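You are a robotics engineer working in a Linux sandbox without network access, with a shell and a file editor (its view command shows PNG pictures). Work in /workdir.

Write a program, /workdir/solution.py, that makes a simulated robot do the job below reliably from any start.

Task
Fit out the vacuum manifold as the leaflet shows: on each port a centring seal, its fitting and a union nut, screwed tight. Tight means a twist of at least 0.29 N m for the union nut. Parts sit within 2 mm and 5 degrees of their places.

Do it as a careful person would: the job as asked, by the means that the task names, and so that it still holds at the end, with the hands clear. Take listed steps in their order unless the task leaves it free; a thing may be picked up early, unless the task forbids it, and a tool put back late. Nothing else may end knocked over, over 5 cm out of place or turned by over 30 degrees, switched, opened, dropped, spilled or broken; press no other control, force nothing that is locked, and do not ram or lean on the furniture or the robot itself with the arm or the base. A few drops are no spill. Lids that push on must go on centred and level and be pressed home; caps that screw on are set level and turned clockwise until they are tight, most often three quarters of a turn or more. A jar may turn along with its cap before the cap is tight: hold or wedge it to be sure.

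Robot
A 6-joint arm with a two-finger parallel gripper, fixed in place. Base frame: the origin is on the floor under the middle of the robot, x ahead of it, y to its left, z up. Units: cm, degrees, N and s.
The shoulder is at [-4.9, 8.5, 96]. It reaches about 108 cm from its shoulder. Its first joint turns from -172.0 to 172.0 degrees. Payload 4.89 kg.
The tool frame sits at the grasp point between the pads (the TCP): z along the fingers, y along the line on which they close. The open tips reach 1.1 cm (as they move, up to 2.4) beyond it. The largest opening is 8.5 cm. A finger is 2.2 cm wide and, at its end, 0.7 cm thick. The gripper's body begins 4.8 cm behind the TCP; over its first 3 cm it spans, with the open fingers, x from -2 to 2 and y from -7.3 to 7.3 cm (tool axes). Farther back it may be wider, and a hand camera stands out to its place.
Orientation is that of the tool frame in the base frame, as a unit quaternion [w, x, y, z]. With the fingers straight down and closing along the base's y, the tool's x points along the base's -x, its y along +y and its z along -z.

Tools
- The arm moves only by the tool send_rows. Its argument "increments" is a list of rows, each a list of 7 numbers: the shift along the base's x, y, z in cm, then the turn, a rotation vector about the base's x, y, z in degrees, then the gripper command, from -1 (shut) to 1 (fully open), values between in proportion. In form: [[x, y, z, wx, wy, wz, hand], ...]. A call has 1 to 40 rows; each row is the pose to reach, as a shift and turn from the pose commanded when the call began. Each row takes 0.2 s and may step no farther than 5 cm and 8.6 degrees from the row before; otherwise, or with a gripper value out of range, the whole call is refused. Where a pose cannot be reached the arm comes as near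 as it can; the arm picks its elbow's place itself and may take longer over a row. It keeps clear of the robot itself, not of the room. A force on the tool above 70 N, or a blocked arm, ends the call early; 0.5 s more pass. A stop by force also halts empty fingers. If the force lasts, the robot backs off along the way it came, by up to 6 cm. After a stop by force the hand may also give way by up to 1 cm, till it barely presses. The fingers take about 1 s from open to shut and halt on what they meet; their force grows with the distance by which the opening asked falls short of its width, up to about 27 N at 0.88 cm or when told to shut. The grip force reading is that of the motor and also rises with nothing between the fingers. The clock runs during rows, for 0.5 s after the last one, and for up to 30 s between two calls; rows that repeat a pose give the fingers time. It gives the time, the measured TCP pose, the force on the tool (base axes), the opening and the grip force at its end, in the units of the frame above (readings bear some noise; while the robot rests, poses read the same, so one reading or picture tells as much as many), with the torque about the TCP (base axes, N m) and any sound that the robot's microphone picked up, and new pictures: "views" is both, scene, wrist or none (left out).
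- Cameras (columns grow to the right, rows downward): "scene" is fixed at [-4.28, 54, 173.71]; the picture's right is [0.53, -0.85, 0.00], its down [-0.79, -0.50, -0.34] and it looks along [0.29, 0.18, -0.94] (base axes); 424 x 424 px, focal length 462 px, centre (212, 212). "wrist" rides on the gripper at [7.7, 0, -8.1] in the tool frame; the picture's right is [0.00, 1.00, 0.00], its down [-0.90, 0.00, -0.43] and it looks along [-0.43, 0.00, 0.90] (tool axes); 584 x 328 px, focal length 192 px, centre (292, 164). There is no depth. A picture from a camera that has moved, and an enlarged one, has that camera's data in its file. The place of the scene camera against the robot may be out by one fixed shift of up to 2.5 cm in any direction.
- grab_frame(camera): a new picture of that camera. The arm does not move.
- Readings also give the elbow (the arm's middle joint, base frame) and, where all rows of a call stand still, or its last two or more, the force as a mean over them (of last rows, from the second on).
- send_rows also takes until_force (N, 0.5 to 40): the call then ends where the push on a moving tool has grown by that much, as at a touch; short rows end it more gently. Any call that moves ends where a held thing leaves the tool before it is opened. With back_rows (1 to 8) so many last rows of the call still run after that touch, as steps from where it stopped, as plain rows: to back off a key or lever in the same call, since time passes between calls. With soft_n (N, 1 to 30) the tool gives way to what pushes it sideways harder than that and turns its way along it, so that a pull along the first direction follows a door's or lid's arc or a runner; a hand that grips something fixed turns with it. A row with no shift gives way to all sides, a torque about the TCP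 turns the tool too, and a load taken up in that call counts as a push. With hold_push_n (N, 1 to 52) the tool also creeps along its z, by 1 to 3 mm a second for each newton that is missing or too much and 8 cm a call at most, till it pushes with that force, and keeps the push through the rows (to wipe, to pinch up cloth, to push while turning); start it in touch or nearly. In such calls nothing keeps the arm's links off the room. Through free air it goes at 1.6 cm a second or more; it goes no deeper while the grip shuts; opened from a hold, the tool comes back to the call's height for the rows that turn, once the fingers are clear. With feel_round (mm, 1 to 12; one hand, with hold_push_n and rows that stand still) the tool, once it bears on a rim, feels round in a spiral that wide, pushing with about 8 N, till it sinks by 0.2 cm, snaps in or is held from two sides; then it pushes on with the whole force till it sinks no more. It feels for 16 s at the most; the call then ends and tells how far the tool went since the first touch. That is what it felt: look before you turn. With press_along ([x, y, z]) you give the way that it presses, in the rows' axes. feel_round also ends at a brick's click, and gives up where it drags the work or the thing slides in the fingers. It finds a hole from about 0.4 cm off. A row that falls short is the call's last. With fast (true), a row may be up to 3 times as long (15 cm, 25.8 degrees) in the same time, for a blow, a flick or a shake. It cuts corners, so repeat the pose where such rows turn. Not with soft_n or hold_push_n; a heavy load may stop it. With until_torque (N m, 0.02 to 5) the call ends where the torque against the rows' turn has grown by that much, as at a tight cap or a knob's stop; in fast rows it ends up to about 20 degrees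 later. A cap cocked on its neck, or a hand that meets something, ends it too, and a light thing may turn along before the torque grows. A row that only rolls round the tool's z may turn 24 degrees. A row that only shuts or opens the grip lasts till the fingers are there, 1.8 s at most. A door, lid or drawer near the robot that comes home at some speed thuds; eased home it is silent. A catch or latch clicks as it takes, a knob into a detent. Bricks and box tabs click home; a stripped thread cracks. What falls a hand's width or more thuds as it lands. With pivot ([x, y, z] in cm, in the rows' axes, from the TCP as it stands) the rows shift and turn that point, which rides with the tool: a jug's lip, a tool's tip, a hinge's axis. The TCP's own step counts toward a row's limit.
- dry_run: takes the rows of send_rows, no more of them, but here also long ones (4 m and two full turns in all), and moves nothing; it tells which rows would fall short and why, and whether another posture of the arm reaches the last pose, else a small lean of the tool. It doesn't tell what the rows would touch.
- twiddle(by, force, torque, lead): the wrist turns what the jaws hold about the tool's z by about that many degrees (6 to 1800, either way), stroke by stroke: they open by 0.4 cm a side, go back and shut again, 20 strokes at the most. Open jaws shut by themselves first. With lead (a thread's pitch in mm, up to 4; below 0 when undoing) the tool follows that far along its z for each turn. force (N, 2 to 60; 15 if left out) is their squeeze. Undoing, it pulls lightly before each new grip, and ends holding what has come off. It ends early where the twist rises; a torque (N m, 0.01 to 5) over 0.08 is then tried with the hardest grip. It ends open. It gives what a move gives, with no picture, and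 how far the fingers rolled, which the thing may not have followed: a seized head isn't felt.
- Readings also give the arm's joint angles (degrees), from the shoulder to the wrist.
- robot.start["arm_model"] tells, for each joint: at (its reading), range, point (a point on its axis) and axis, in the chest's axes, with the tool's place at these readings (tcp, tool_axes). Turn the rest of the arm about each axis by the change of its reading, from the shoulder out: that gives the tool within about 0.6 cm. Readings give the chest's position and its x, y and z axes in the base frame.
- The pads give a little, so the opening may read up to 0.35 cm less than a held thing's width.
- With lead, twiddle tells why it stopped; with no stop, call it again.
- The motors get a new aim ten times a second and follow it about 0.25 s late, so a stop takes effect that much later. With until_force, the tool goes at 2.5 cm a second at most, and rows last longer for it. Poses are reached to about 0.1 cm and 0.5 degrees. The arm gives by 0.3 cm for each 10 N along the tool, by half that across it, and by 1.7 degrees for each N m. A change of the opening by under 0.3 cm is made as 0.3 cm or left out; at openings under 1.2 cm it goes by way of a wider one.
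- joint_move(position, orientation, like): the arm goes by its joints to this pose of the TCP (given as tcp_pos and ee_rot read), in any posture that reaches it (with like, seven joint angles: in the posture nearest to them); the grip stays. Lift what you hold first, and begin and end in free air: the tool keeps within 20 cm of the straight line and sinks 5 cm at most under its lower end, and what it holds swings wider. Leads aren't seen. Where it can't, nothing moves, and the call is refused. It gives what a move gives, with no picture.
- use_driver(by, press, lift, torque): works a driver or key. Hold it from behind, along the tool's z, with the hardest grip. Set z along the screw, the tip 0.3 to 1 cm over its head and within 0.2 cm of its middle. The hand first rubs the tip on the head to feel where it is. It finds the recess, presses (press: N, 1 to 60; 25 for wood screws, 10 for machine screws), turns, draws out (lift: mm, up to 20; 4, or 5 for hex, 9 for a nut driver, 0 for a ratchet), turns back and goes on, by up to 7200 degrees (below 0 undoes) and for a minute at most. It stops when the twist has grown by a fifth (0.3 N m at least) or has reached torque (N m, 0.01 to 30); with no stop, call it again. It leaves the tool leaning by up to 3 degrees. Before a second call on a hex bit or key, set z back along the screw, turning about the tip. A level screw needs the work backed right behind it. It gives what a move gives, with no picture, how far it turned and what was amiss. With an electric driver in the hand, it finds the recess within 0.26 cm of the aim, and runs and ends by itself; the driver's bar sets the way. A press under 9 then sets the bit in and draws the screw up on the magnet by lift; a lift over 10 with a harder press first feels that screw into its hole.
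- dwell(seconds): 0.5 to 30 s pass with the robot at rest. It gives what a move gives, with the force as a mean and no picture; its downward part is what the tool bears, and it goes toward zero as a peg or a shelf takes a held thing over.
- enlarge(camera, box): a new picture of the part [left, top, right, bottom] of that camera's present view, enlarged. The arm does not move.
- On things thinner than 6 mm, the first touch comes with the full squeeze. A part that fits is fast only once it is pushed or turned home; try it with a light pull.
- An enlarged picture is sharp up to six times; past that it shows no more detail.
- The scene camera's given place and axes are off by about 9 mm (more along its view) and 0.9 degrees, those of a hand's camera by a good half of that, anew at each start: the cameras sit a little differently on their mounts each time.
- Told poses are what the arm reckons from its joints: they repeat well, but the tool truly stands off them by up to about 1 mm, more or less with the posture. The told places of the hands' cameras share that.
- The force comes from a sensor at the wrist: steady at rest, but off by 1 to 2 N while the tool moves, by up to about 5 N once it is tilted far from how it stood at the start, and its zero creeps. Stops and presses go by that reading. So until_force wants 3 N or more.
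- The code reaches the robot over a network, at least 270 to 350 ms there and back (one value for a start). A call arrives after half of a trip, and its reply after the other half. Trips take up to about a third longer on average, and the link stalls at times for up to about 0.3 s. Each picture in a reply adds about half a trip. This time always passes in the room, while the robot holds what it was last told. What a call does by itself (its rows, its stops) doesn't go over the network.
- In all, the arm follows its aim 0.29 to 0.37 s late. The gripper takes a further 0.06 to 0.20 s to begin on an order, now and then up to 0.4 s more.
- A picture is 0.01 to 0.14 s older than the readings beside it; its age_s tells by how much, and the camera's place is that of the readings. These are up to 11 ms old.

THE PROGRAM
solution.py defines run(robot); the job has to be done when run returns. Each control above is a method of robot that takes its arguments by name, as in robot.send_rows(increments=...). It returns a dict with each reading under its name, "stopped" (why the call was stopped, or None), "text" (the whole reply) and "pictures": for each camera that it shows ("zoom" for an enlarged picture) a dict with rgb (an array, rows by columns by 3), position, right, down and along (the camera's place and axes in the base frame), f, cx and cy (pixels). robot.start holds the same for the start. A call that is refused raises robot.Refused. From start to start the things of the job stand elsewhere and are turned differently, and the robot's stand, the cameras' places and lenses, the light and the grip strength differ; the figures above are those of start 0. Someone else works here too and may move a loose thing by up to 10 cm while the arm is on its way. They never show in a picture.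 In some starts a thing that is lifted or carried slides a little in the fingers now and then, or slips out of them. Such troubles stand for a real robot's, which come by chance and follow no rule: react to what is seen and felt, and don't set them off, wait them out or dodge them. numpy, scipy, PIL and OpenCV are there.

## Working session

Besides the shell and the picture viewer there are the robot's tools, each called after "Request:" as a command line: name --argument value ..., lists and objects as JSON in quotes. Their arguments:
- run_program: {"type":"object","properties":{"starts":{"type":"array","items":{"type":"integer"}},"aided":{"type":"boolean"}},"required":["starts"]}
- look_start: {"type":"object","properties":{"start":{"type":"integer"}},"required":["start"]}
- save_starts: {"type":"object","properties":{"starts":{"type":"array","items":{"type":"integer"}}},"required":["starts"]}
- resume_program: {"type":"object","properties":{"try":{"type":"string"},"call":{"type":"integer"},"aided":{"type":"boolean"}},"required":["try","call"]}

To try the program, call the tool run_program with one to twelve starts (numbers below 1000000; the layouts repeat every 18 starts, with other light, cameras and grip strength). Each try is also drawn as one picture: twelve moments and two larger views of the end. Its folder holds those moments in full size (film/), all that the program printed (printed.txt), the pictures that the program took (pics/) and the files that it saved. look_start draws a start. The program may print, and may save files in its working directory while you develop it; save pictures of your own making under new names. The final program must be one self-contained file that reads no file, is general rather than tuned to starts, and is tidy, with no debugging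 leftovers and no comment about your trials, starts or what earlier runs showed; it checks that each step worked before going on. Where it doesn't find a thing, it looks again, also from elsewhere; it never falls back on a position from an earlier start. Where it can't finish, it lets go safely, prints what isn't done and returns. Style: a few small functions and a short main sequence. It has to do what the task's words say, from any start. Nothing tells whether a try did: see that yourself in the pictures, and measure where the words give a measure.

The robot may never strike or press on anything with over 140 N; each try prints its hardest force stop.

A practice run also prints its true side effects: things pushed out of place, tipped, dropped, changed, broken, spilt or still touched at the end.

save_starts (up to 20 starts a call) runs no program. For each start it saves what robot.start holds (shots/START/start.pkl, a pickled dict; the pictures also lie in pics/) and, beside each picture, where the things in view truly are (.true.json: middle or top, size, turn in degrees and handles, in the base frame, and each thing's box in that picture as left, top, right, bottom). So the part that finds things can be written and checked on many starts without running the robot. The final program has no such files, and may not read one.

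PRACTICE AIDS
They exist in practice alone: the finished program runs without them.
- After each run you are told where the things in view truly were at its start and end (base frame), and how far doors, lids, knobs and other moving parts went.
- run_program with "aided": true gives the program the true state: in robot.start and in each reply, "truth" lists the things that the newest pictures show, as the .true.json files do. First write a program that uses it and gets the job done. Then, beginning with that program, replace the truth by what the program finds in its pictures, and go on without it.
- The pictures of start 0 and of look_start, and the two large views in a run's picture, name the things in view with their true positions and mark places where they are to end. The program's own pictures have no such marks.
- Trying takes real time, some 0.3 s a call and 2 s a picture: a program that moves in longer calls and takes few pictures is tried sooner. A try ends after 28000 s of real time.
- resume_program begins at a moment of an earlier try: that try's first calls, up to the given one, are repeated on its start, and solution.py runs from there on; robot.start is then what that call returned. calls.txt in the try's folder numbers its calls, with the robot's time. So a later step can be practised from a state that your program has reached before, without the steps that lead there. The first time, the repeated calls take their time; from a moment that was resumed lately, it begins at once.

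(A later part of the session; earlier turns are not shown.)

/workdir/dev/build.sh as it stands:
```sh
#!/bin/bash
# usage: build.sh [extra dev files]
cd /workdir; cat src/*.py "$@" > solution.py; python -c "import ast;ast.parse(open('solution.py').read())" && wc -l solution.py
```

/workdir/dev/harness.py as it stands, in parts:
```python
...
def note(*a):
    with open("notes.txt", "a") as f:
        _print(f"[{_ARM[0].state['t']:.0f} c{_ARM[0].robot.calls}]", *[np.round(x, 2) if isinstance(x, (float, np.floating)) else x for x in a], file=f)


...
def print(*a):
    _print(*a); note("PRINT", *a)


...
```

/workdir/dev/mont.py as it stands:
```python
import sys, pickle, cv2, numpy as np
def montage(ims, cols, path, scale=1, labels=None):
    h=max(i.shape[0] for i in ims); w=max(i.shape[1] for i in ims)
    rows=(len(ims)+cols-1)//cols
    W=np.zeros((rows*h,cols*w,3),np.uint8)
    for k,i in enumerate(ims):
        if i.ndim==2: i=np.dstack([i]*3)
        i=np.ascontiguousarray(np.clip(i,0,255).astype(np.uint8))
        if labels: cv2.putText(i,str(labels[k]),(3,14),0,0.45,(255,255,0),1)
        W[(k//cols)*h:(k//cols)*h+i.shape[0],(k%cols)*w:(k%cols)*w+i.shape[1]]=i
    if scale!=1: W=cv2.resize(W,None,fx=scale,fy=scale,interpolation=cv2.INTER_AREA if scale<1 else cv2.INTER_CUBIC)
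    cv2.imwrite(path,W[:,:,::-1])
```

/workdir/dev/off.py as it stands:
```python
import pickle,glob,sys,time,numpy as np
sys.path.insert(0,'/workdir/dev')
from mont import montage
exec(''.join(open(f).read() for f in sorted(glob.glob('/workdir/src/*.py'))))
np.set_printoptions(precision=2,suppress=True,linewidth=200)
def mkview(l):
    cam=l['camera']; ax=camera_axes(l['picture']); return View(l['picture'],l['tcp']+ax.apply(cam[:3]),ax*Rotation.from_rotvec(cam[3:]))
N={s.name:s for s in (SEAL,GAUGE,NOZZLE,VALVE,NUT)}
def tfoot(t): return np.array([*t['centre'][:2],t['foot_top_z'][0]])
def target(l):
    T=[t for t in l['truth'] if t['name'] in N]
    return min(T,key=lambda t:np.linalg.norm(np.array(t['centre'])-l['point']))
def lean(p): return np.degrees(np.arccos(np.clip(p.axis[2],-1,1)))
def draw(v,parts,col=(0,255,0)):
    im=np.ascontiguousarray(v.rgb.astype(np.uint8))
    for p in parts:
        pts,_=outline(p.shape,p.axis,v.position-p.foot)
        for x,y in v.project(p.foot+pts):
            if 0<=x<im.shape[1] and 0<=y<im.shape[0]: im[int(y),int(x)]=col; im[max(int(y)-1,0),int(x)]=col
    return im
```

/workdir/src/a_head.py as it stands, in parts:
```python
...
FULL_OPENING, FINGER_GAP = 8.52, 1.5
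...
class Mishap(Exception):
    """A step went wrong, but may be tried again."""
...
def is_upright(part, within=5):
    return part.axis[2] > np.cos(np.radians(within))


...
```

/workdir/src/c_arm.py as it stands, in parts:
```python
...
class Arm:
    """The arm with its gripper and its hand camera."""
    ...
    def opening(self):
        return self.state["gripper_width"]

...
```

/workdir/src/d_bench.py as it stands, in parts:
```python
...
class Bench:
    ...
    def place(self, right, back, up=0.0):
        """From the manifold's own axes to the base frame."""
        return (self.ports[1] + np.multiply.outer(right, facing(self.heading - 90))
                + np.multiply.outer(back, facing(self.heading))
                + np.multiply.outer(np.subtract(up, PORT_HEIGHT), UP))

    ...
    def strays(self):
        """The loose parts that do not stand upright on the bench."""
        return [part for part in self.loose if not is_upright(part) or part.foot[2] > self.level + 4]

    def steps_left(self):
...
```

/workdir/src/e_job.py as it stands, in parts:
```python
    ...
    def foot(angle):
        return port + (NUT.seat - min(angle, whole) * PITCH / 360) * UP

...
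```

```bash
cd /workdir; cut -c1-170 runs/017_start16/notes.txt | grep -v "stroke" | head -120
```

```text
[41 c28] felt 82.84 seen 82.84
[44 c30] ports [49.5  45.26 82.84] 44.94 camera [ -0.11  -3.73 -10.25] [-0.21  0.05  0.25]
[77 c54] survey 0 loose 9 stacks [0, 0, 0] missing [] rest 74 pics 17
[77 c54] grip centring seal [43.91 40.65 75.24]  [-17.21   0.  ] room [0.7]
[86 c58] confirm centring seal [ 0.02 -0.   -0.05] [0.   0.01 1.  ] 0.75
[100 c66] held centring seal [ 0.08  0.08 -0.12] 2.01 0.69 0.69
[105 c68] gap centring seal [-0.01  0.03  0.22] [0.4, -0.1, 0.5]
[105 c69] held centring seal [ 0.09  0.09 -0.13] 1.96 0.7 0.7
[109 c72] seated centring seal True [-0.01 -0.04  0.04] 1.0 0.8
[109 c72] grip centring seal [34.83 49.92 75.24]  [-24.91   0.  ] room [0.74]
[116 c76] confirm centring seal [ 0.    0.   -0.05] [0.01 0.   1.  ] 0.75
[130 c84] held centring seal [ 0.09  0.09 -0.15] 2.27 0.67 0.67
[136 c86] gap centring seal [ 0.03 -0.02  0.16] [0.5, 0.1, 0.8]
[136 c87] held centring seal [ 0.1   0.1  -0.16] 1.96 0.69 0.69
[140 c90] seated centring seal True [0.04 0.04 0.01] 0.06 0.79
[140 c90] grip centring seal [39.38 45.29 75.24]  [48.99  0.  ] room [0.43]
[145 c94] confirm centring seal [ 0.01  0.05 -0.08] [ 0.02 -0.03  1.  ] 0.72
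[158 c102] held centring seal [ 0.09  0.09 -0.12] 1.96 0.68 0.68
[164 c104] gap centring seal [ 0.   -0.03  0.12] [0.5, -0.1, 0.6]
[164 c105] held centring seal [ 0.1   0.1  -0.14] 1.96 0.7 0.7
[168 c108] seated centring seal True [ 0.03 -0.01 -0.  ] 0.4 0.79
[168 c108] grip blue gauge head [27.11 55.66 74.04]  [64.03  0.  ] room [3.65]
[175 c112] confirm blue gauge head [-0.03 -0.05  0.09] [0. 0. 1.] 0.59
[190 c120] held blue gauge head [-0.02 -0.02  0.01] 0.0 0.47 0.47
[197 c122] gap blue gauge head [-0.04  0.02  0.01] [0.4, 0.0, 0.1]
[197 c123] held blue gauge head [-0.01 -0.01 -0.01] 0.0 0.45 0.45
[200 c126] seated blue gauge head True [-0.08 -0.03  0.12] 0.0 0.59
[200 c126] grip hose nozzle [25.81 63.74 74.04]  [67.96  0.  ] room [3.35]
[208 c131] confirm hose nozzle [-0.03 -0.06  0.13] [-0. -0.  1.] 0.62
[225 c139] held hose nozzle [ 0.13  0.13 -0.14] 0.2 0.56 0.56
[231 c141] gap hose nozzle [ 0.05  0.01 -0.02] [0.5, 0.4, 0.7]
[231 c142] held hose nozzle [-0.   -0.    0.01] 0.47 0.53 0.53
[235 c145] seated hose nozzle True [-0.03 -0.02  0.12] 0.0 0.58
[235 c145] grip red vent valve [18.87 61.19 74.04]  [72.86  0.  ] room [9.13]
[244 c150] confirm red vent valve [-0.    0.09 -0.09] [-0.01 -0.02  1.  ] 0.55
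[261 c158] held red vent valve [ 0.04  0.04 -0.1 ] 0.0 0.5 0.5
[267 c160] gap red vent valve [ 0.02 -0.    0.04] [0.7, 0.1, 0.7]
[267 c161] held red vent valve [ 0.04  0.04 -0.08] 0.47 0.51 0.51
[271 c164] seated red vent valve True [ 0.08  0.06 -0.09] 0.47 0.56
[271 c164] grip union nut [49.43 21.99 74.04]  [23.98 25.  ] room [8.38]
[279 c169] confirm union nut [-0.01 -0.01  0.03] [0. 0. 1.] 0.6
[286 c172] range 104.94 -105.06 25.0
[295 c177] held union nut [ 0.01 -0.03  0.01] 0.47 0.47 0.47
[305 c179] gap union nut [-0.02 -0.01  0.07] [1.2, -0.9, -2.7]
[305 c180] held union nut [ 0.   -0.01 -0.04] 0.0 0.43 0.38
[416 c218] twists [0.38 0.39 0.14 0.59]
[420 c221] seated union nut True [ 0.03 -0.02  0.02] 0.7 0.45
[420 c221] grip union nut [80.07 28.71 74.04]  [19.72  0.  ] room [10.72]
[429 c226] confirm union nut [-0.01 -0.71  0.64] [ 0.17 -0.07  0.98] 0.02
[429 c226] PRINT Taking stock again: the union nut is no longer where it was.
[439 c234] seated hose nozzle True [ 0.04 -0.02  0.12] 0.0 0.57
[439 c234] seated red vent valve True [ 0.12 -0.01 -0.14] 0.0 0.56
[458 c246] match added union nut [72.67 31.18 75.06] [-0.   -0.09  1.  ] 0.67 pic 71
[462 c249] survey 0 loose 2 stacks [3, 2, 2] missing [] rest 151 pics 11
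[462 c249] grip union nut [72.65 31.24 74.28] [-0.   -0.09  1.  ] [88.26  0.  ] room [5.86]
[470 c253] confirm union nut [-0.04 -0.12 -0.2 ] [-0.    0.01  1.  ] 0.66
[478 c256] put down union nut [36.05 31.84 74.04] [41.45  0.  ] 0.0
[481 c258] STOP stopped in row 10: the held thing left the tool; the commanded pose is now the measured one
[484 c258] PRINT Taking stock again: stopped in row 10: the held thing left the tool; the commanded pose is now the measured one.
[493 c266] seated hose nozzle True [ 0.11  0.09 -0.01] 1.18 0.58
[493 c266] seated red vent valve True [ 0.08 -0.02 -0.04] 0.79 0.56
[516 c281] survey 0 loose 2 stacks [3, 2, 2] missing [] rest 150 pics 11
[516 c281] grip union nut [45.33 31.56 74.04]  [34.84  0.  ] room [2.7]
[524 c285] confirm union nut [-0.05  0.04  0.  ] [ 0.01 -0.01  1.  ] 0.65
[532 c288] range 104.94 -125.06 0.0
[540 c293] held union nut [ 0.   -0.02  0.01] 0.0 0.55 0.55
[548 c295] gap union nut [-0.01 -0.02  0.03] [0.5, 0.6, -2.0]
[548 c296] held union nut [-0.01  0.03 -0.07] 0.47 0.44 0.44
[646 c327] twists [0.45 0.61]
[650 c330] seated union nut True [ 0.03 -0.05 -0.02] 1.65 0.46
[650 c330] grip union nut [62.21 21.61 74.04]  [19.16  0.  ] room [5.71]
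[659 c335] confirm union nut [-0.06  0.02  0.03] [ 0.01 -0.01  1.  ] 0.65
[666 c338] range 104.94 -135.06 0.0
[675 c343] held union nut [ 0.01 -0.03  0.  ] 0.0 0.57 0.57
[684 c345] gap union nut [0.01 0.02 0.05] [0.9, 1.2, -0.5]
[684 c346] held union nut [ 0.01 -0.04 -0.03] 1.09 0.45 0.45
[779 c375] twists [0.51]
[782 c378] seated union nut True [ 0.04 -0.05  0.04] 1.25 0.41
[782 c378] PRINT The manifold is fitted out.
```

```bash
cd /workdir; python - <<'E'
s=open('src/d_bench.py').read()
s=s.replace("return [part for part in self.loose if not is_upright(part) or part.foot[2] > self.level + 4]","return [part for part in self.loose\n                if not is_upright(part, 10) or part.foot[2] > self.level + 4]")
open('src/d_bench.py','w').write(s)
E
cat > dev/drop.py <<'E'


# ---- development only: let go of carried parts on purpose
_DROP = dict(rng=None, left=None, count=0)
DROP_P, DROP_MAX = 0.4, 4
_fetch = fetch
def fetch(arm, bench, parts, tilts):
    _fetch(arm, bench, parts, tilts)
    if _DROP["rng"] is None:
        _DROP["rng"] = np.random.default_rng(int(arm.robot.start["pictures"]["wrist"]["rgb"].sum()))
    r = _DROP["rng"]
    _DROP["left"] = int(r.integers(1, 20)) if r.random() < DROP_P and _DROP["count"] < DROP_MAX and len(tilts) < 4 else None

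_send = Arm.send
def _send_drop(self, rows, **stops):
    if self.hold is None or _DROP["left"] is None:
        return _send(self, rows, **stops)
    k = _DROP["left"]
    if k >= len(rows):
        _DROP["left"] -= len(rows)
        return _send(self, rows, **stops)
    _DROP["left"] = None; _DROP["count"] += 1
    wide = 2 * (self.opening() + 1.2) / FULL_OPENING - 1
    rows = list(rows[:k + 2]); rows += [rows[-1]] * 3
    note("INJECT drop", self.hold.shape.name, self.place(self.hold.grasp) + rows[k][:3])
    self.state = self.robot.send_rows(increments=[[*map(float, row), self.hand if i < k else wide] for i, row in enumerate(rows)])
    self.hand = wide
    raise Mishap("injected drop")
Arm.send = _send_drop
E
dev/build.sh dev/harness.py dev/drop.py
cat > dev/n.sh <<'E'
#!/bin/bash
# short digest of notes: n.sh run
for d in /workdir/runs/$1*; do echo "== $(basename $d)"; grep -E "INJECT|PRINT|survey|tilted|match|put down|STOP|SOUND|False|grip .*\] \[.*\] \[.*\] room" $d/notes.txt | grep -v "injected drop" | sed -e 's/  */ /g; s/\[ /[/g; s/ \]/]/g; s/centring //; s/union //; s/ vent//; s/ head//; s/hose //; s/Taking stock again: //; s/; the commanded pose is now the measured one//' | cut -c1-150; done
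E
chmod +x dev/n.sh
```

```text
1155 solution.py
```

Request:
run_program --starts '[21,22,23,25,26,32]' --aided true

```text
start 21: the program ran to its end; ended at 1314 s after 695 calls; force stops 0; side effects: none; picture: runs/018_start21/film.png
truly, at the start (base frame, cm): centring seal middle [7.2, 53.0, 75.7], turned 22.0 degrees; blue gauge head middle [-10.4, 60.8, 77.7], turned -25.0 degrees; centring seal middle [13.2, 55.4, 75.7], turned 22.0 degrees; hose nozzle middle [-10.7, 53.7, 76.7], turned -137.0 degrees; centring seal middle [19.2, 57.8, 75.7], turned 22.0 degrees; red vent valve middle [11.8, 45.3, 76.8], turned -42.0 degrees; union nut middle [37.6, 56.1, 75.2], turned 82.0 degrees; union nut middle [28.9, 50.4, 75.2], turned 50.0 degrees; union nut middle [36.4, 64.9, 75.2], turned 19.0 degrees
truly, at the end (base frame, cm): blue gauge head middle [3.0, 67.0, 86.9], turned -35.0 degrees; hose nozzle middle [13.0, 67.0, 85.9], turned -149.0 degrees; red vent valve middle [23.0, 67.1, 86.0], turned -23.0 degrees; union nut middle [13.0, 67.0, 82.8], turned -3.0 degrees; union nut middle [3.0, 67.0, 82.8], turned -40.0 degrees; union nut middle [23.0, 67.0, 82.8], turned -76.0 degrees; leaflet middle [13.6, 89.0, 87.3], turned -2.0 degrees; seal rest middle [13.2, 55.4, 74.6], turned 22.0 degrees
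Taking stock again: injected drop.
Taking stock again: injected drop.
Taking stock again: injected drop.
Taking stock again: the centring seal is no longer where it was.
Taking stock again: injected drop.
The manifold is fitted out.

start 22: the program ran to its end; ended at 1860 s after 1086 calls; force stops 0; side effects: none; picture: runs/018_start22/film.png
truly, at the start (base frame, cm): centring seal middle [10.4, 45.2, 75.7], turned 19.0 degrees; blue gauge head middle [-1.1, 42.0, 77.7], turned 173.0 degrees; centring seal middle [16.6, 47.3, 75.7], turned 19.0 degrees; hose nozzle middle [-13.4, 65.8, 76.7], turned 32.0 degrees; centring seal middle [22.7, 49.4, 75.7], turned 19.0 degrees; red vent valve middle [-1.6, 69.5, 76.8], turned 37.0 degrees; union nut middle [28.7, 56.7, 75.2], turned -58.0 degrees; union nut middle [36.7, 82.3, 75.2], turned 96.0 degrees; union nut middle [41.9, 56.5, 75.2], turned 164.0 degrees; seal rest middle [16.6, 47.3, 74.6], turned 19.0 degrees
truly, at the end (base frame, cm): centring seal middle [8.0, 62.0, 83.0], turned 105.0 degrees; blue gauge head middle [-4.9, 53.4, 75.5], turned 141.0 degrees; centring seal middle [-2.0, 62.0, 83.0], turned 96.0 degrees; hose nozzle middle [-13.4, 65.8, 76.7], turned 32.0 degrees; centring seal middle [18.0, 62.0, 83.0], turned 82.0 degrees; red vent valve middle [-1.6, 69.5, 76.8], turned 37.0 degrees; union nut middle [28.7, 56.7, 75.2], turned -58.0 degrees; union nut middle [36.7, 82.3, 75.2], turned 96.0 degrees; union nut middle [41.9, 56.5, 75.2], turned 164.0 degrees; seal rest middle [16.6, 47.3, 74.6], turned 19.0 degrees
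Taking stock again: stopped in row 7: the held thing left the tool; the commanded pose is now the measured one.
Taking stock again: the fingers missed the blue gauge head.
Taking stock again: the hand met something on its way to the blue gauge head.
Taking stock again: the fingers missed the blue gauge head.
Taking stock again: the fingers missed the blue gauge head.
Taking stock again: the fingers missed the blue gauge head.
Taking stock again: the fingers missed the blue gauge head.
Taking stock again: the hand met something on its way to the blue gauge head.
Taking stock again: the fingers missed the blue gauge head.
Taking stock again: the fingers missed the blue gauge head.
Taking stock again: the fingers missed the blue gauge head.
Taking stock again: the hand met something on its way to the blue gauge head.
Taking stock again: the fingers missed the blue gauge head.
Taking stock again: the fingers missed the blue gauge head.
Taking stock again: the fingers missed the blue gauge head.
Taking stock again: the fingers missed the blue gauge head.
Taking stock again: the fingers missed the blue gauge head.
Taking stock again: the fingers missed the blue gauge head.
Taking stock again: the hand met something on its way to the blue gauge head.
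Taking stock again: the fingers missed the blue gauge head.
Taking stock again: the fingers missed the blue gauge head.
Taking stock again: the fingers missed the blue gauge head.
Taking stock again: the fingers missed the blue gauge head.
Taking stock again: the hand met something on its way to the blue gauge head.
Taking stock again: the fingers missed the blue gauge head.
Taking stock again: the fingers missed the blue gauge head.
Taking stock again: the fingers missed the blue gauge head.
Taking stock again: the fingers missed the blue gauge head.
Stopped, as too much went wrong. Not done: blue gauge head on port 1, hose nozzle on port 2, red vent valve on port 3, union nut on port 1, union nut on port 2, union nut on port 3.

start 23: the program ran to its end; ended at 1624 s after 1004 calls; force stops 0; side effects: vm seal1 on the floor; picture: runs/018_start23/film.png
truly, at the start (base frame, cm): centring seal middle [0.0, 56.7, 75.7], turned -2.0 degrees; blue gauge head middle [18.4, 81.7, 77.7], turned -80.0 degrees; centring seal middle [6.5, 56.5, 75.7], turned -2.0 degrees; hose nozzle middle [-12.9, 64.5, 76.7], turned -173.0 degrees; centring seal middle [13.0, 56.3, 75.7], turned -2.0 degrees; union nut middle [32.0, 58.9, 75.2], turned -57.0 degrees; union nut middle [42.1, 78.8, 75.2], turned -68.0 degrees; union nut middle [42.7, 65.4, 75.2], turned 145.0 degrees; seal rest middle [6.5, 56.5, 74.6], turned -2.0 degrees
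truly, at the end (base frame, cm): centring seal middle [0.0, 53.4, 74.9], turned -3.0 degrees; blue gauge head middle [18.4, 81.7, 77.7], turned -80.0 degrees; hose nozzle middle [-12.9, 64.5, 76.7], turned -173.0 degrees; centring seal middle [27.9, 59.6, 74.5], turned 15.0 degrees; red vent valve middle [-4.6, 63.7, 76.8], turned 164.0 degrees; union nut middle [32.0, 58.9, 75.2], turned -57.0 degrees; union nut middle [7.7, 63.6, 75.2], turned -12.0 degrees; union nut middle [42.7, 65.4, 75.2], turned 145.0 degrees
Taking stock again: injected drop.
Taking stock again: injected drop.
Taking stock again: the fingers missed the centring seal.
Taking stock again: stopped in row 7: the held thing left the tool; the commanded pose is now the measured one.
Taking stock again: injected drop.
Taking stock again: the centring seal is no longer where it was.
Taking stock again: the centring seal is no longer where it was.
Taking stock again: the centring seal is no longer where it was.
Taking stock again: the centring seal is no longer where it was.
Taking stock again: the centring seal is no longer where it was.
Taking stock again: the centring seal is no longer where it was.
Taking stock again: the centring seal is no longer where it was.
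Taking stock again: the fingers missed the centring seal.
Taking stock again: the union nut is no longer where it was.
Taking stock again: the centring seal is no longer where it was.
Taking stock again: the centring seal is no longer where it was.
Taking stock again: the centring seal is no longer where it was.
Taking stock again: the centring seal is no longer where it was.
Taking stock again: the centring seal is no longer where it was.
Taking stock again: the fingers missed the centring seal.
Stopped, as too much went wrong. Not done: centring seal on port 1, centring seal on port 2, centring seal on port 3, blue gauge head on port 1, hose nozzle on port 2, red vent valve on port 3, union nut on port 1, union nut on port 2, union nut on port 3.

start 25: the program ran to its end; ended at 2144 s after 1093 calls; force stops 0; side effects: none; picture: runs/018_start25/film.png
truly, at the start (base frame, cm): centring seal middle [39.1, 53.6, 75.7], turned -76.0 degrees; blue gauge head middle [44.9, 34.4, 77.7], turned 43.0 degrees; centring seal middle [40.6, 47.3, 75.7], turned -76.0 degrees; hose nozzle middle [60.9, 61.1, 76.7], turned -87.0 degrees; centring seal middle [42.2, 41.0, 75.7], turned -76.0 degrees; red vent valve middle [36.0, 64.0, 76.8], turned -46.0 degrees; union nut middle [76.0, 35.8, 75.2], turned 169.0 degrees; union nut middle [56.5, 22.5, 75.2], turned -131.0 degrees; union nut middle [64.1, 27.5, 75.2], turned -54.0 degrees; seal rest middle [40.6, 47.3, 74.6], turned -76.0 degrees
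truly, at the end (base frame, cm): red vent valve middle [43.2, 38.8, 75.5], turned -6.0 degrees; union nut middle [76.0, 35.8, 75.2], turned 169.0 degrees; union nut middle [53.7, 36.8, 75.2], turned -38.0 degrees; union nut middle [64.1, 27.5, 75.2], turned -54.0 degrees; seal rest middle [39.7, 47.2, 74.6], turned -83.0 degrees
Taking stock again: injected drop.
Taking stock again: injected drop.
Taking stock again: the hand met something on its way to the red vent valve.
Taking stock again: the hand met something on its way to the red vent valve.
Taking stock again: the hand met something on its way to the red vent valve.
Taking stock again: the hand met something on its way to the red vent valve.
Taking stock again: the hand met something on its way to the red vent valve.
Taking stock again: the hand met something on its way to the red vent valve.
Taking stock again: the hand met something on its way to the red vent valve.
Taking stock again: the hand met something on its way to the red vent valve.
Taking stock again: the hand met something on its way to the red vent valve.
Taking stock again: the hand met something on its way to the red vent valve.
Taking stock again: the hand met something on its way to the red vent valve.
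Taking stock again: the hand met something on its way to the red vent valve.
Taking stock again: the hand met something on its way to the red vent valve.
Taking stock again: the hand met something on its way to the red vent valve.
Taking stock again: the hand met something on its way to the red vent valve.
Taking stock again: the hand met something on its way to the red vent valve.
Taking stock again: the hand met something on its way to the red vent valve.
Taking stock again: the hand met something on its way to the red vent valve.
Taking stock again: the hand met something on its way to the red vent valve.
Taking stock again: the hand met something on its way to the red vent valve.
Taking stock again: the red vent valve is no longer where it was.
Taking stock again: the red vent valve is no longer where it was.
Taking stock again: the red vent valve is no longer where it was.
Taking stock again: the hand met something on its way to the red vent valve.
Stopped, as too much went wrong. Not done: red vent valve on port 3, union nut on port 1, union nut on port 2, union nut on port 3.

start 26: the program ran to its end; ended at 1995 s after 1097 calls; force stops 0; side effects: vm seal2 on the floor; picture: runs/018_start26/film.png
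truly, at the start (base frame, cm): centring seal middle [5.2, 55.1, 75.7], turned -1.0 degrees; blue gauge head middle [-8.4, 63.3, 77.7], turned 48.0 degrees; centring seal middle [11.7, 54.9, 75.7], turned -1.0 degrees; hose nozzle middle [-7.8, 74.1, 76.7], turned -85.0 degrees; centring seal middle [18.2, 54.8, 75.7], turned -1.0 degrees; red vent valve middle [4.0, 45.6, 76.8], turned 128.0 degrees; union nut middle [36.7, 61.9, 75.2], turned -3.0 degrees; union nut middle [35.6, 76.2, 75.2], turned -169.0 degrees; union nut middle [29.3, 52.7, 75.2], turned 34.0 degrees; seal rest middle [11.7, 54.9, 74.6], turned -1.0 degrees
truly, at the end (base frame, cm): centring seal middle [23.0, 67.0, 83.0], turned 88.0 degrees; blue gauge head middle [5.9, 56.5, 75.5], turned -44.0 degrees; centring seal middle [13.0, 67.0, 83.0], turned 40.0 degrees; hose nozzle middle [-7.8, 74.1, 76.7], turned -85.0 degrees; red vent valve middle [4.2, 44.8, 76.8], turned 126.0 degrees; union nut middle [36.7, 61.9, 75.2], turned -3.0 degrees; union nut middle [-4.9, 47.9, 75.2], turned 167.0 degrees; union nut middle [29.3, 52.7, 75.2], turned 34.0 degrees; seal rest middle [12.8, 49.4, 74.6], turned 2.0 degrees; leaflet middle [13.4, 92.6, 87.3], turned 6.0 degrees
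Taking stock again: injected drop.
Taking stock again: injected drop.
Taking stock again: the fingers missed the blue gauge head.
Taking stock again: the fingers missed the blue gauge head.
Taking stock again: the fingers missed the blue gauge head.
Taking stock again: the fingers missed the blue gauge head.
Taking stock again: the fingers missed the blue gauge head.
Taking stock again: the fingers missed the blue gauge head.
Taking stock again: the fingers missed the blue gauge head.
Taking stock again: the fingers missed the blue gauge head.
Taking stock again: the fingers missed the blue gauge head.
Taking stock again: the fingers missed the blue gauge head.
Taking stock again: the fingers missed the blue gauge head.
Taking stock again: the fingers missed the blue gauge head.
Taking stock again: the fingers missed the blue gauge head.
Taking stock again: the fingers missed the blue gauge head.
Taking stock again: the fingers missed the blue gauge head.
Taking stock again: the fingers missed the blue gauge head.
Taking stock again: the fingers missed the blue gauge head.
Taking stock again: the fingers missed the blue gauge head.
Taking stock again: the fingers missed the blue gauge head.
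Taking stock again: the fingers missed the blue gauge head.
Taking stock again: the centring seal is no longer where it was.
Taking stock again: the fingers missed the blue gauge head.
Taking stock again: the fingers missed the blue gauge head.
Taking stock again: the fingers missed the blue gauge head.
Taking stock again: the fingers missed the blue gauge head.
Stopped, as too much went wrong. Not done: centring seal on port 1, blue gauge head on port 1, hose nozzle on port 2, red vent valve on port 3, union nut on port 1, union nut on port 2, union nut on port 3.

start 32: the program ran to its end; ended at 1928 s after 1029 calls; force stops 0; side effects: vm nozzle on the floor; vm seal2 on the floor; picture: runs/018_start32/film.png
truly, at the start (base frame, cm): centring seal middle [5.2, 49.5, 75.7], turned -3.0 degrees; blue gauge head middle [-8.0, 65.9, 77.7], turned -113.0 degrees; centring seal middle [11.7, 49.2, 75.7], turned -3.0 degrees; hose nozzle middle [-15.5, 49.0, 76.7], turned 128.0 degrees; centring seal middle [18.2, 48.8, 75.7], turned -3.0 degrees; red vent valve middle [-7.7, 47.5, 76.8], turned -134.0 degrees; union nut middle [29.3, 41.1, 75.2], turned 62.0 degrees; union nut middle [47.2, 58.9, 75.2], turned -18.0 degrees; union nut middle [41.1, 82.2, 75.2], turned -60.0 degrees; seal rest middle [11.7, 49.2, 74.6], turned -3.0 degrees
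truly, at the end (base frame, cm): centring seal middle [23.0, 62.0, 83.0], turned 94.0 degrees; blue gauge head middle [3.0, 62.1, 86.9], turned -120.0 degrees; centring seal middle [-31.6, 10.4, 0.5], turned -72.0 degrees; red vent valve middle [-7.7, 47.5, 76.8], turned -134.0 degrees; union nut middle [29.3, 41.1, 75.2], turned 62.0 degrees; union nut middle [34.0, 52.0, 75.2], turned 3.0 degrees; union nut middle [41.1, 82.2, 75.2], turned -60.0 degrees; seal rest middle [11.7, 49.0, 74.6], turned -2.0 degrees
Taking stock again: injected drop.
Taking stock again: the fingers missed the hose nozzle.
Taking stock again: the union nut is no longer where it was.
Taking stock again: the centring seal is no longer where it was.
Taking stock again: the centring seal is no longer where it was.
Taking stock again: the fingers missed the hose nozzle.
Taking stock again: the fingers missed the hose nozzle.
Taking stock again: the hand met something on its way to the hose nozzle.
Taking stock again: the fingers missed the hose nozzle.
Taking stock again: the fingers missed the hose nozzle.
Taking stock again: the centring seal is no longer where it was.
Taking stock again: the fingers missed the hose nozzle.
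Taking stock again: the hand met something on its way to the hose nozzle.
Taking stock again: the centring seal is no longer where it was.
Taking stock again: the fingers missed the hose nozzle.
Taking stock again: the fingers missed the hose nozzle.
Taking stock again: the centring seal is no longer where it was.
Taking stock again: the fingers missed the hose nozzle.
Taking stock again: the centring seal is no longer where it was.
Taking stock again: the fingers missed the hose nozzle.
Taking stock again: the hand met something on its way to the hose nozzle.
Taking stock again: the hand met something on its way to the hose nozzle.
Taking stock again: the centring seal is no longer where it was.
Taking stock again: the fingers missed the hose nozzle.
Taking stock again: the hand met something on its way to the hose nozzle.
Taking stock again: the fingers missed the hose nozzle.
Stopped, as too much went wrong. Not done: centring seal on port 2, hose nozzle on port 2, red vent valve on port 3, union nut on port 1, union nut on port 2, union nut on port 3.
```

```bash
cd /workdir; for s in 22 23 25 26 32; do dev/n.sh 018_start$s | head -13; done
```

```text
== 018_start22
[72 c49] match no nut [28.76 56.72 75.06] [-0.02 -0.07 1.] 0.36 pic 29
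[78 c53] survey 0 loose 9 stacks [0, 0, 0] missing [] rest 87 pics 16
[189 c116] STOP stopped in row 7: the held thing left the tool
[192 c116] PRINT stopped in row 7: the held thing left the tool.
[222 c139] match no nut [28.74 56.68 75.32] [-0.01 -0.02 1.] 0.35 pic 57
[222 c140] match no nut [42.13 56.52 74.61] [-0.08 -0.07 0.99] 0.35 pic 58
[229 c144] match added blue gauge [-0.63 61.43 85.68] [0.36 -0.23 0.91] 0.5 pic 61
[229 c144] survey 0 loose 6 stacks [1, 1, 1] missing [] rest 199 pics 16
[229 c144] true tilted blue gauge [-4.9, 53.4, 75.5] 96
[229 c144] grip blue gauge [-1.94 62.27 82.33] [0.36 -0.23 0.91] [146.79 0.] room [1.34]
[251 c151] PRINT the fingers missed the blue gauge.
[282 c174] match no nut [28.71 56.67 74.98] [-0.02 -0.05 1.] 0.36 pic 74
== 018_start23
[74 c49] match added nut [42.1 79.2 74.66] [-0.02 -0.21 0.98] 0.63 pic 29
[78 c52] survey 0 loose 9 stacks [0, 0, 0] missing [] rest 64 pics 15
[78 c52] grip nut [42.04 79.28 74.64] [-0.02 -0.21 0.98] [82.06 0.] room [8.66]
[95 c59] put down nut [-10.97 52.89 74.08] [101.71 0.] 0.0
[152 c95] survey 0 loose 9 stacks [0, 0, 0] missing [] rest 69 pics 18
[171 c103] INJECT drop seal [2.95 71.95 87.08]
[215 c134] survey 0 loose 9 stacks [0, 0, 0] missing [] rest 92 pics 18
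[237 c143] INJECT drop seal [2.94 71.96 84.08]
[262 c162] match added nut [-10.86 52.95 75.04] [-0.09 -0.04 1.] 0.59 pic 81
[276 c172] match no seal [23. 68.54 74.65] [-0.04 0.06 1.] 0.28 pic 88
[282 c175] match added seal [2.96 71.9 83.09] [-0. 0.02 1.] 0.73 pic 90
[282 c175] survey 0 loose 9 stacks [0, 0, 0] missing [] rest 95 pics 19
== 018_start25
[78 c52] survey 0 loose 9 stacks [0, 0, 0] missing [] rest 65 pics 15
[130 c78] INJECT drop seal [56.57 52.36 87.07]
[173 c107] match added nut [56.3 22.81 74.75] [0.1 -0.17 0.98] 0.6 pic 52
[173 c108] survey 0 loose 8 stacks [1, 0, 0] missing [] rest 110 pics 17
[173 c108] grip nut [56.36 22.85 74.58] [0.1 -0.17 0.98] [-57.93 0.] room [2.24]
[193 c115] put down nut [53.69 36.81 74.07] [34.43 0.] 0.0
[249 c149] survey 0 loose 8 stacks [1, 0, 0] missing [] rest 114 pics 17
[399 c231] INJECT drop red valve [45.16 57.78 93.01]
[439 c258] match no red valve [49.57 59.13 87.34] [0.01 0.01 1.] 0.41 pic 103
[439 c258] match no red valve [56.39 52.4 86.06] [-0.07 -0. 1.] 0.31 pic 103
[439 c258] match no red valve [63.87 45.01 82.16] [-0.47 0.21 0.86] 0.39 pic 103
[454 c261] match added red valve [43.23 38.91 75.36] [-0.01 1. -0.09] 0.47 pic 104
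== 018_start26
[74 c50] match added nut [35.45 76.47 74.68] [0.12 -0.18 0.98] 0.65 pic 30
[80 c53] survey 0 loose 9 stacks [0, 0, 0] missing [] rest 60 pics 16
[80 c53] grip nut [35.43 76.51 74.63] [0.12 -0.18 0.98] [120.15 0.] room [4.16]
[94 c60] put down nut [-4.92 47.93 74.08] [95.86 0.] 0.0
[153 c96] survey 0 loose 9 stacks [0, 0, 0] missing [] rest 59 pics 19
[201 c122] INJECT drop seal [12.21 59.56 87.08]
[246 c153] survey 0 loose 8 stacks [1, 0, 0] missing [] rest 105 pics 18
[327 c198] INJECT drop blue gauge [2.99 66.96 84.83]
[338 c207] seated seal False [0.9 -0.25 1.22] 10.87 0.41
[351 c216] match no seal [5.28 55.42 74.83] [0.11 -0.2 0.97] 0.24 pic 94
[368 c226] match no seal [4.12 66.28 85.03] [-0.04 0.07 1.] 0.42 pic 100
[368 c226] match added blue gauge [12.99 65.91 87.3] [-0.01 -0.24 0.97] 0.56 pic 100
== 018_start32
[82 c53] survey 0 loose 9 stacks [0, 0, 0] missing [] rest 64 pics 16
[233 c135] INJECT drop nozzle [13.02 62.02 90.28]
[242 c144] seated seal False [0.03 -0.63 0.66] 12.31 0.36
[255 c152] match no nozzle [-1.03 56.19 76.13] [0.18 0.01 0.98] 0.18 pic 57
[272 c162] match no nozzle [3.23 61.86 85.72] [0.18 -0.14 0.97] 0.37 pic 63
[272 c162] match no seal [13.09 61.14 86.06] [0.1 -0.33 0.94] 0.41 pic 63
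[272 c162] match added nozzle [20.86 60.72 87.32] [-0.31 -0.18 0.93] 0.46 pic 63
[285 c165] match added seal [14.38 48.15 77.08] [0.04 0.97 0.24] 0.65 pic 64
[285 c165] survey 0 loose 6 stacks [2, 0, 1] missing [] rest 116 pics 15
[285 c165] true tilted nozzle [155.5, -52.5, 1.3] 100
[285 c165] grip nozzle [21.7 61.19 84.8] [-0.31 -0.18 0.93] [30.47 0.] room [3.64]
[302 c172] PRINT the fingers missed the nozzle.
```

```bash
cd /workdir; cat >> dev/off.py <<'E'
_C={}
def load(run):
    if run not in _C:
        _C.clear(); _C[run]=pickle.load(open(f'/workdir/runs/{run}/log.pkl','rb'))
    return _C[run]
def pics(spec,path='/tmp/v/a.png',cols=4,scale=0.7):
    ims=[];lab=[]
    for run,ks in spec:
        L=load(run)['log']
        for k in ks: ims.append(L[k]['picture']['rgb']); lab.append(f"{run[-7:]} {k} {L[k]['tag']}")
    montage(ims,cols,path,scale,lab)
E
cat > /tmp/p.py <<'E'
exec(open('/workdir/dev/off.py').read())
pics([('018_start22',[29,57,61]),('018_start23',[29,90]),('018_start25',[52,104]),('018_start26',[30,88,100]),('018_start32',[52,64])])
E
python /tmp/p.py
```

```text
(no output)
```

View /tmp/v/a.png

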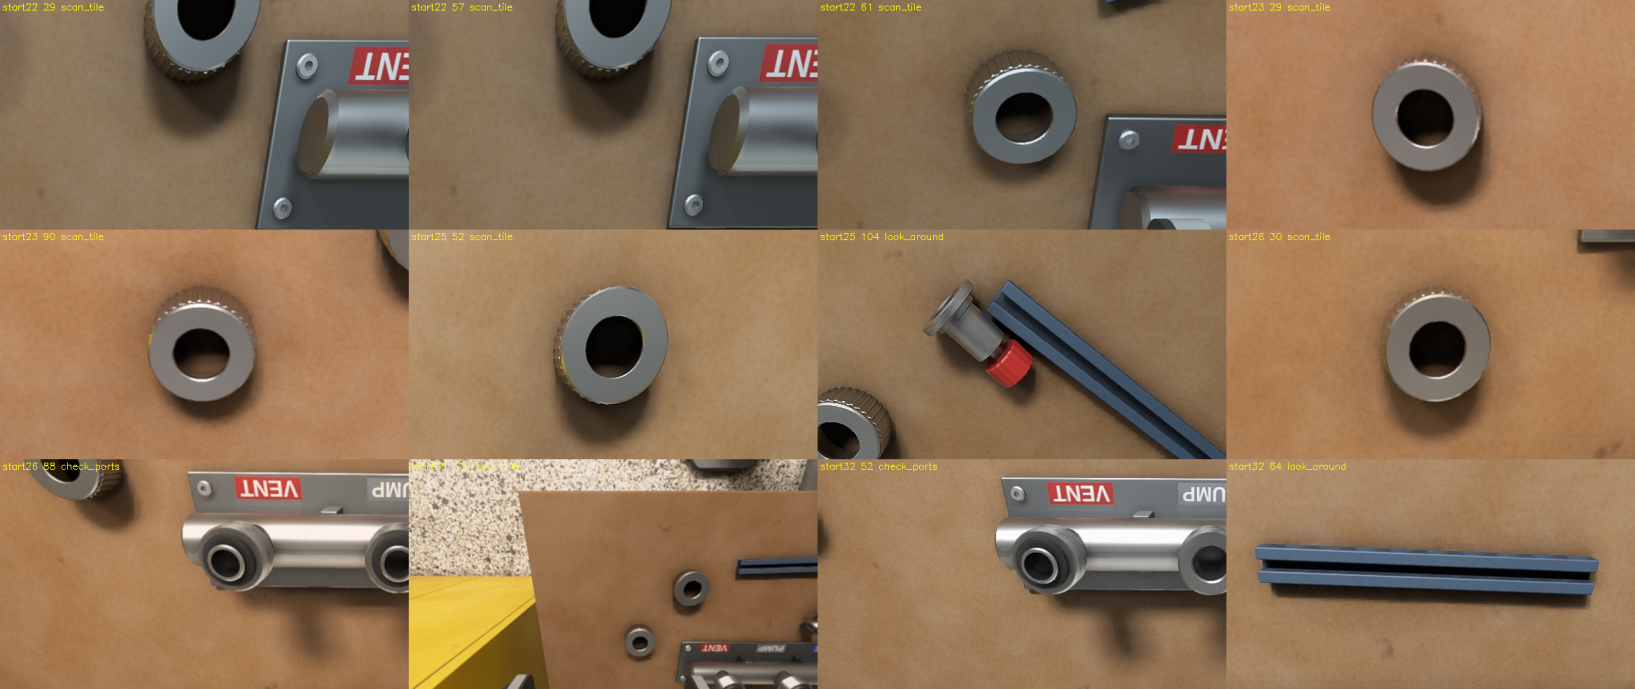

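```bash
cd /workdir; cat > dev/slips.py <<'E'
import pickle,glob,sys,numpy as np
np.set_printoptions(precision=1,suppress=True,linewidth=200)
for r in sorted(sum((glob.glob(f'/workdir/runs/{a}*') for a in sys.argv[1:]),[])):
    try: d=pickle.load(open(r+'/log.pkl','rb'))
    except Exception: continue
    T=d['trace']
    for i,t in enumerate(T):
        if t[6] and 'left the tool' in t[6]:
            j=i
            while j>0 and not (T[j][5] is not None and T[j-1][5] is not None and T[j-1][5]-T[j][5]>0.8 and j<i): j-=1
            p0=np.array(T[j][3]); w=T[j][5]
            print(r.split('/')[-1],'call',t[0],'width',w,'dt',round(t[2]-T[j][2],1),'moved',np.array(t[3])-p0,'to port',np.round(np.linalg.norm((d['extra']['ports']-t[3])[:,:2],axis=1).min(),1),t[6][:18])
            if T[i][8]:
                for k in range(i,min(i+1,len(T))): print('    ',[(x['name'][-5:],x['centre'],x['tilt']) for x in T[k][8] if x['tilt']>3])
E
python dev/slips.py 012 017 018; dev/n.sh 018_start23 | sed -n 13,24p;  dev/n.sh 018_start21 | head -30
```

```text
012_start16 call 140 width 2.32 dt 1.9 moved [ 0.  -0.  14.7] to port 25.1 stopped in row 4: 
     [('valve', [23.4, 62.0, 75.5], 98)]
012_start6 call 90 width 3.21 dt 3.5 moved [-5.   6.9 11.8] to port 0.1 stopped in row 4: 
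     [(' seal', [25.5, 66.4, 74.8], 162)]
017_start16 call 258 width 5.16 dt 6.2 moved [-36.1   0.7  11. ] to port 18.8 stopped in row 10:
     []
018_start22 call 116 width 2.41 dt 4.1 moved [-0.8 20.1 15. ] to port 0.1 stopped in row 7: 
     [(' head', [-2.9, 50.3, 77.2], 121)]
018_start23 call 263 width 3.13 dt 4.9 moved [ 20.9 -10.7   4.3] to port 10.8 stopped in row 7: 
     [(' seal', [28.4, 59.5, 75.4], 125)]
018_start23 call 302 width 3.16 dt 3.6 moved [-1.   4.7 11.7] to port 11.0 stopped in row 4: 
     [(' seal', [0.0, 53.4, 74.9], 24), (' seal', [17.3, 44.6, 76.1], 83), (' seal', [27.9, 59.6, 74.5], 180)]
[282 c175] survey 0 loose 9 stacks [0, 0, 0] missing [] rest 95 pics 19
[299 c182] PRINT the fingers missed the seal.
[322 c200] match added nut [-10.86 53.01 75.17] [-0.15 -0.09 0.98] 0.58 pic 101
[341 c212] match added seal [2.94 71.92 83.07] [-0.02 0. 1.] 0.73 pic 109
[341 c212] survey 0 loose 9 stacks [0, 0, 0] missing [] rest 96 pics 18
[341 c212] grip nut [-10.75 53.06 74.54] [-0.15 -0.09 0.98] [31.46 0.] room [5.02]
[360 c219] put down nut [-10.97 52.89 74.08] [101.71 0.] 0.0
[397 c242] match added nut [-10.89 52.97 75.1] [-0.09 -0.04 0.99] 0.59 pic 121
[411 c251] match no seal [22.49 68.47 73.55] [0.01 0.05 1.] 0.27 pic 127
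[416 c254] match added seal [2.93 71.89 83.09] [-0.01 0.01 1.] 0.73 pic 129
[416 c254] survey 0 loose 9 stacks [0, 0, 0] missing [] rest 96 pics 18
[433 c261] put down seal [40.03 53.12 74.08] [53. 0.] 0.0
== 018_start21
[80 c53] survey 0 loose 9 stacks [0, 0, 0] missing [] rest 56 pics 16
[101 c62] INJECT drop seal [2.93 66.99 84.11]
[125 c83] match no seal [7.13 52.86 75.8] [0. -0.01 1.] 0.75 pic 45
[125 c85] match no seal [7.16 52.88 75.74] [-0.01 0. 1.] 0.76 pic 47
[147 c95] match added seal [2.95 66.96 83.09] [-0.02 0. 1.] 0.76 pic 53
[147 c95] survey 0 loose 9 stacks [0, 0, 0] missing [] rest 80 pics 20
[165 c102] put down seal [-2.09 47.99 74.11] [92.49 0.] 0.0
[217 c135] match added nut [36.09 64.8 74.85] [0.13 0.07 0.99] 0.65 pic 72
[221 c138] survey 0 loose 9 stacks [0, 0, 0] missing [] rest 83 pics 19
[245 c150] INJECT drop seal [2.93 66.99 83.66]
[271 c171] match no seal [7.2 52.88 75.77] [-0.01 0. 1.] 0.75 pic 88
[291 c182] match added seal [3.07 67.19 83.49] [-0.05 -0.16 0.99] 0.69 pic 95
[291 c182] survey 0 loose 9 stacks [0, 0, 0] missing [] rest 82 pics 19
[291 c182] true tilted seal [3.0, 67.2, 83.2] 9
[291 c182] grip seal [3.1 67.28 82.95] [-0.05 -0.16 0.99] [72.37 0.] room [0.67]
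[308 c189] put down seal [-2.09 47.99 74.11] [92.49 -7.81] -7.81
[361 c222] match added nut [36.09 64.75 74.82] [0.14 0.09 0.99] 0.65 pic 114
[365 c225] survey 0 loose 9 stacks [0, 0, 0] missing [] rest 82 pics 19
[414 c251] INJECT drop seal [12.94 66.98 87.11]
[440 c271] match no seal [7.18 52.88 75.73] [0. -0.02 1.] 0.75 pic 132
[460 c282] match added seal [13.23 68.27 83.44] [-0.02 0.02 1.] 0.69 pic 139
[460 c282] survey 0 loose 8 stacks [1, 0, 0] missing [] rest 104 pics 18
[477 c289] put down seal [-2.09 47.99 74.11] [92.49 0.] 0.0
[527 c321] match added nut [36.07 64.79 74.84] [0.17 0.06 0.98] 0.65 pic 157
[532 c324] survey 0 loose 8 stacks [1, 0, 0] missing [] rest 106 pics 18
[532 c324] grip nut [35.96 64.83 74.57] [0.17 0.06 0.98] [20.98 0.] room [2.05]
[548 c331] put down nut [42.91 47.94 74.11] [48.17 0.] 0.0
[602 c366] survey 0 loose 8 stacks [1, 0, 0] missing [] rest 109 pics 18
[613 c370] PRINT the seal is no longer where it was.
```

```bash
cd /workdir; grep -E "grip|confirm|match|held|put" runs/018_start23/notes.txt | sed -n '19,44p' | sed 's/  */ /g; s/centring //' | cut -c1-130; grep -E "grip|confirm" runs/018_start21/notes.txt | grep -B1 "c370" | cut -c1-130; python - <<'E'
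import pickle,numpy as np
for r in ('018_start26','018_start25','018_start21'):
    T=pickle.load(open(f'runs/{r}/log.pkl','rb'))['trace']; last=None
    for t in T:
        for x in t[8] or []:
            if x['name']=='seal rest':
                if last is not None and np.linalg.norm(np.subtract(x['centre'],last))>0.35: print(r,t[0],t[1],np.round(t[3],1),t[5],x['centre'],t[6])
                last=x['centre']
E
```

```text
[360 c219] put down union nut [-10.97 52.89 74.08] [101.71 0. ] 0.0
[368 c223] held union nut [-0.01 0.03 -0.03] 0.0 0.57 0.57
[397 c242] match added union nut [-10.89 52.97 75.1 ] [-0.09 -0.04 0.99] 0.59 pic 121
[411 c251] match no seal [22.49 68.47 73.55] [0.01 0.05 1. ] 0.27 pic 127
[416 c254] match added seal [ 2.93 71.89 83.09] [-0.01 0.01 1. ] 0.73 pic 129
[416 c254] grip seal [ 2.94 71.89 82.54] [87.66 0. ] room [0.43]
[427 c258] confirm seal [-0.02 0.04 -0.03] [0.02 0.01 1. ] 0.75
[433 c261] put down seal [40.03 53.12 74.08] [53. 0.] 0.0
[436 c263] STOP stopped in row 7: the held thing left the tool; the commanded pose is now the measured one
[438 c263] PRINT Taking stock again: stopped in row 7: the held thing left the tool; the commanded pose is now the measured one.
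[462 c282] match added union nut [-10.88 52.95 75.12] [-0.08 -0.04 1. ] 0.6 pic 141
[479 c293] grip seal [ 6.46 56.42 75.28] [3.47 0. ] room [1.82]
[489 c297] confirm seal [-0.01 0.06 -0.02] [0. 0.03 1. ] 0.68
[497 c302] STOP stopped in row 4: the held thing left the tool; the commanded pose is now the measured one
[514 c316] match added seal [-0.07 53.43 74.73] [0. 0.3 0.95] 0.67 pic 156
[523 c320] match added union nut [-10.97 53.05 75.08] [-0.05 -0.14 0.99] 0.6 pic 159
[541 c332] match no seal [ 4.33 71.15 85.87] [ 0.57 -0.33 0.75] 0.42 pic 167
[541 c332] match added seal [12.99 71.02 86.46] [-0.06 -0.39 0.92] 0.44 pic 167
[541 c332] grip seal [13.02 71.23 85.95] [-0.06 -0.39 0.92] [79.64 0. ] room [3.49]
[553 c336] confirm seal [ 0.07 0.2 -0.83] [-0.12 -0.63 0.77] 0.1
[565 c349] match added seal [-0.04 53.44 74.77] [-0.02 0.29 0.96] 0.67 pic 175
[593 c365] match no seal [ 3.75 71.34 84.27] [-0. 0.2 0.98] 0.41 pic 186
[593 c365] match added seal [12.98 71.04 86.54] [-0.03 -0.38 0.93] 0.43 pic 186
[593 c365] grip seal [13. 71.25 86.03] [-0.03 -0.38 0.93] [84.66 0. ] room [3.58]
[604 c369] confirm seal [-0.07 0.42 -1.19] [-0.07 -0.58 0.81] 0.1
[616 c382] match added seal [-0.22 53.44 74.41] [0.06 0.3 0.95] 0.68 pic 194
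[602 c366] grip centring seal [-2.15 48.01 74.11]  [92.56  0.  ] room [4.27]
[613 c370] confirm centring seal [-0.23 -0.93  0.1 ] [-0.22  0.11  0.97] 0.03
018_start26 199 send_rows [ 3.  67.  89.6] 3.6 [12.8, 49.4, 74.6] None
018_start25 232 send_rows [48.3 55.7 97.6] 3.4 [39.8, 47.1, 74.6] None
```

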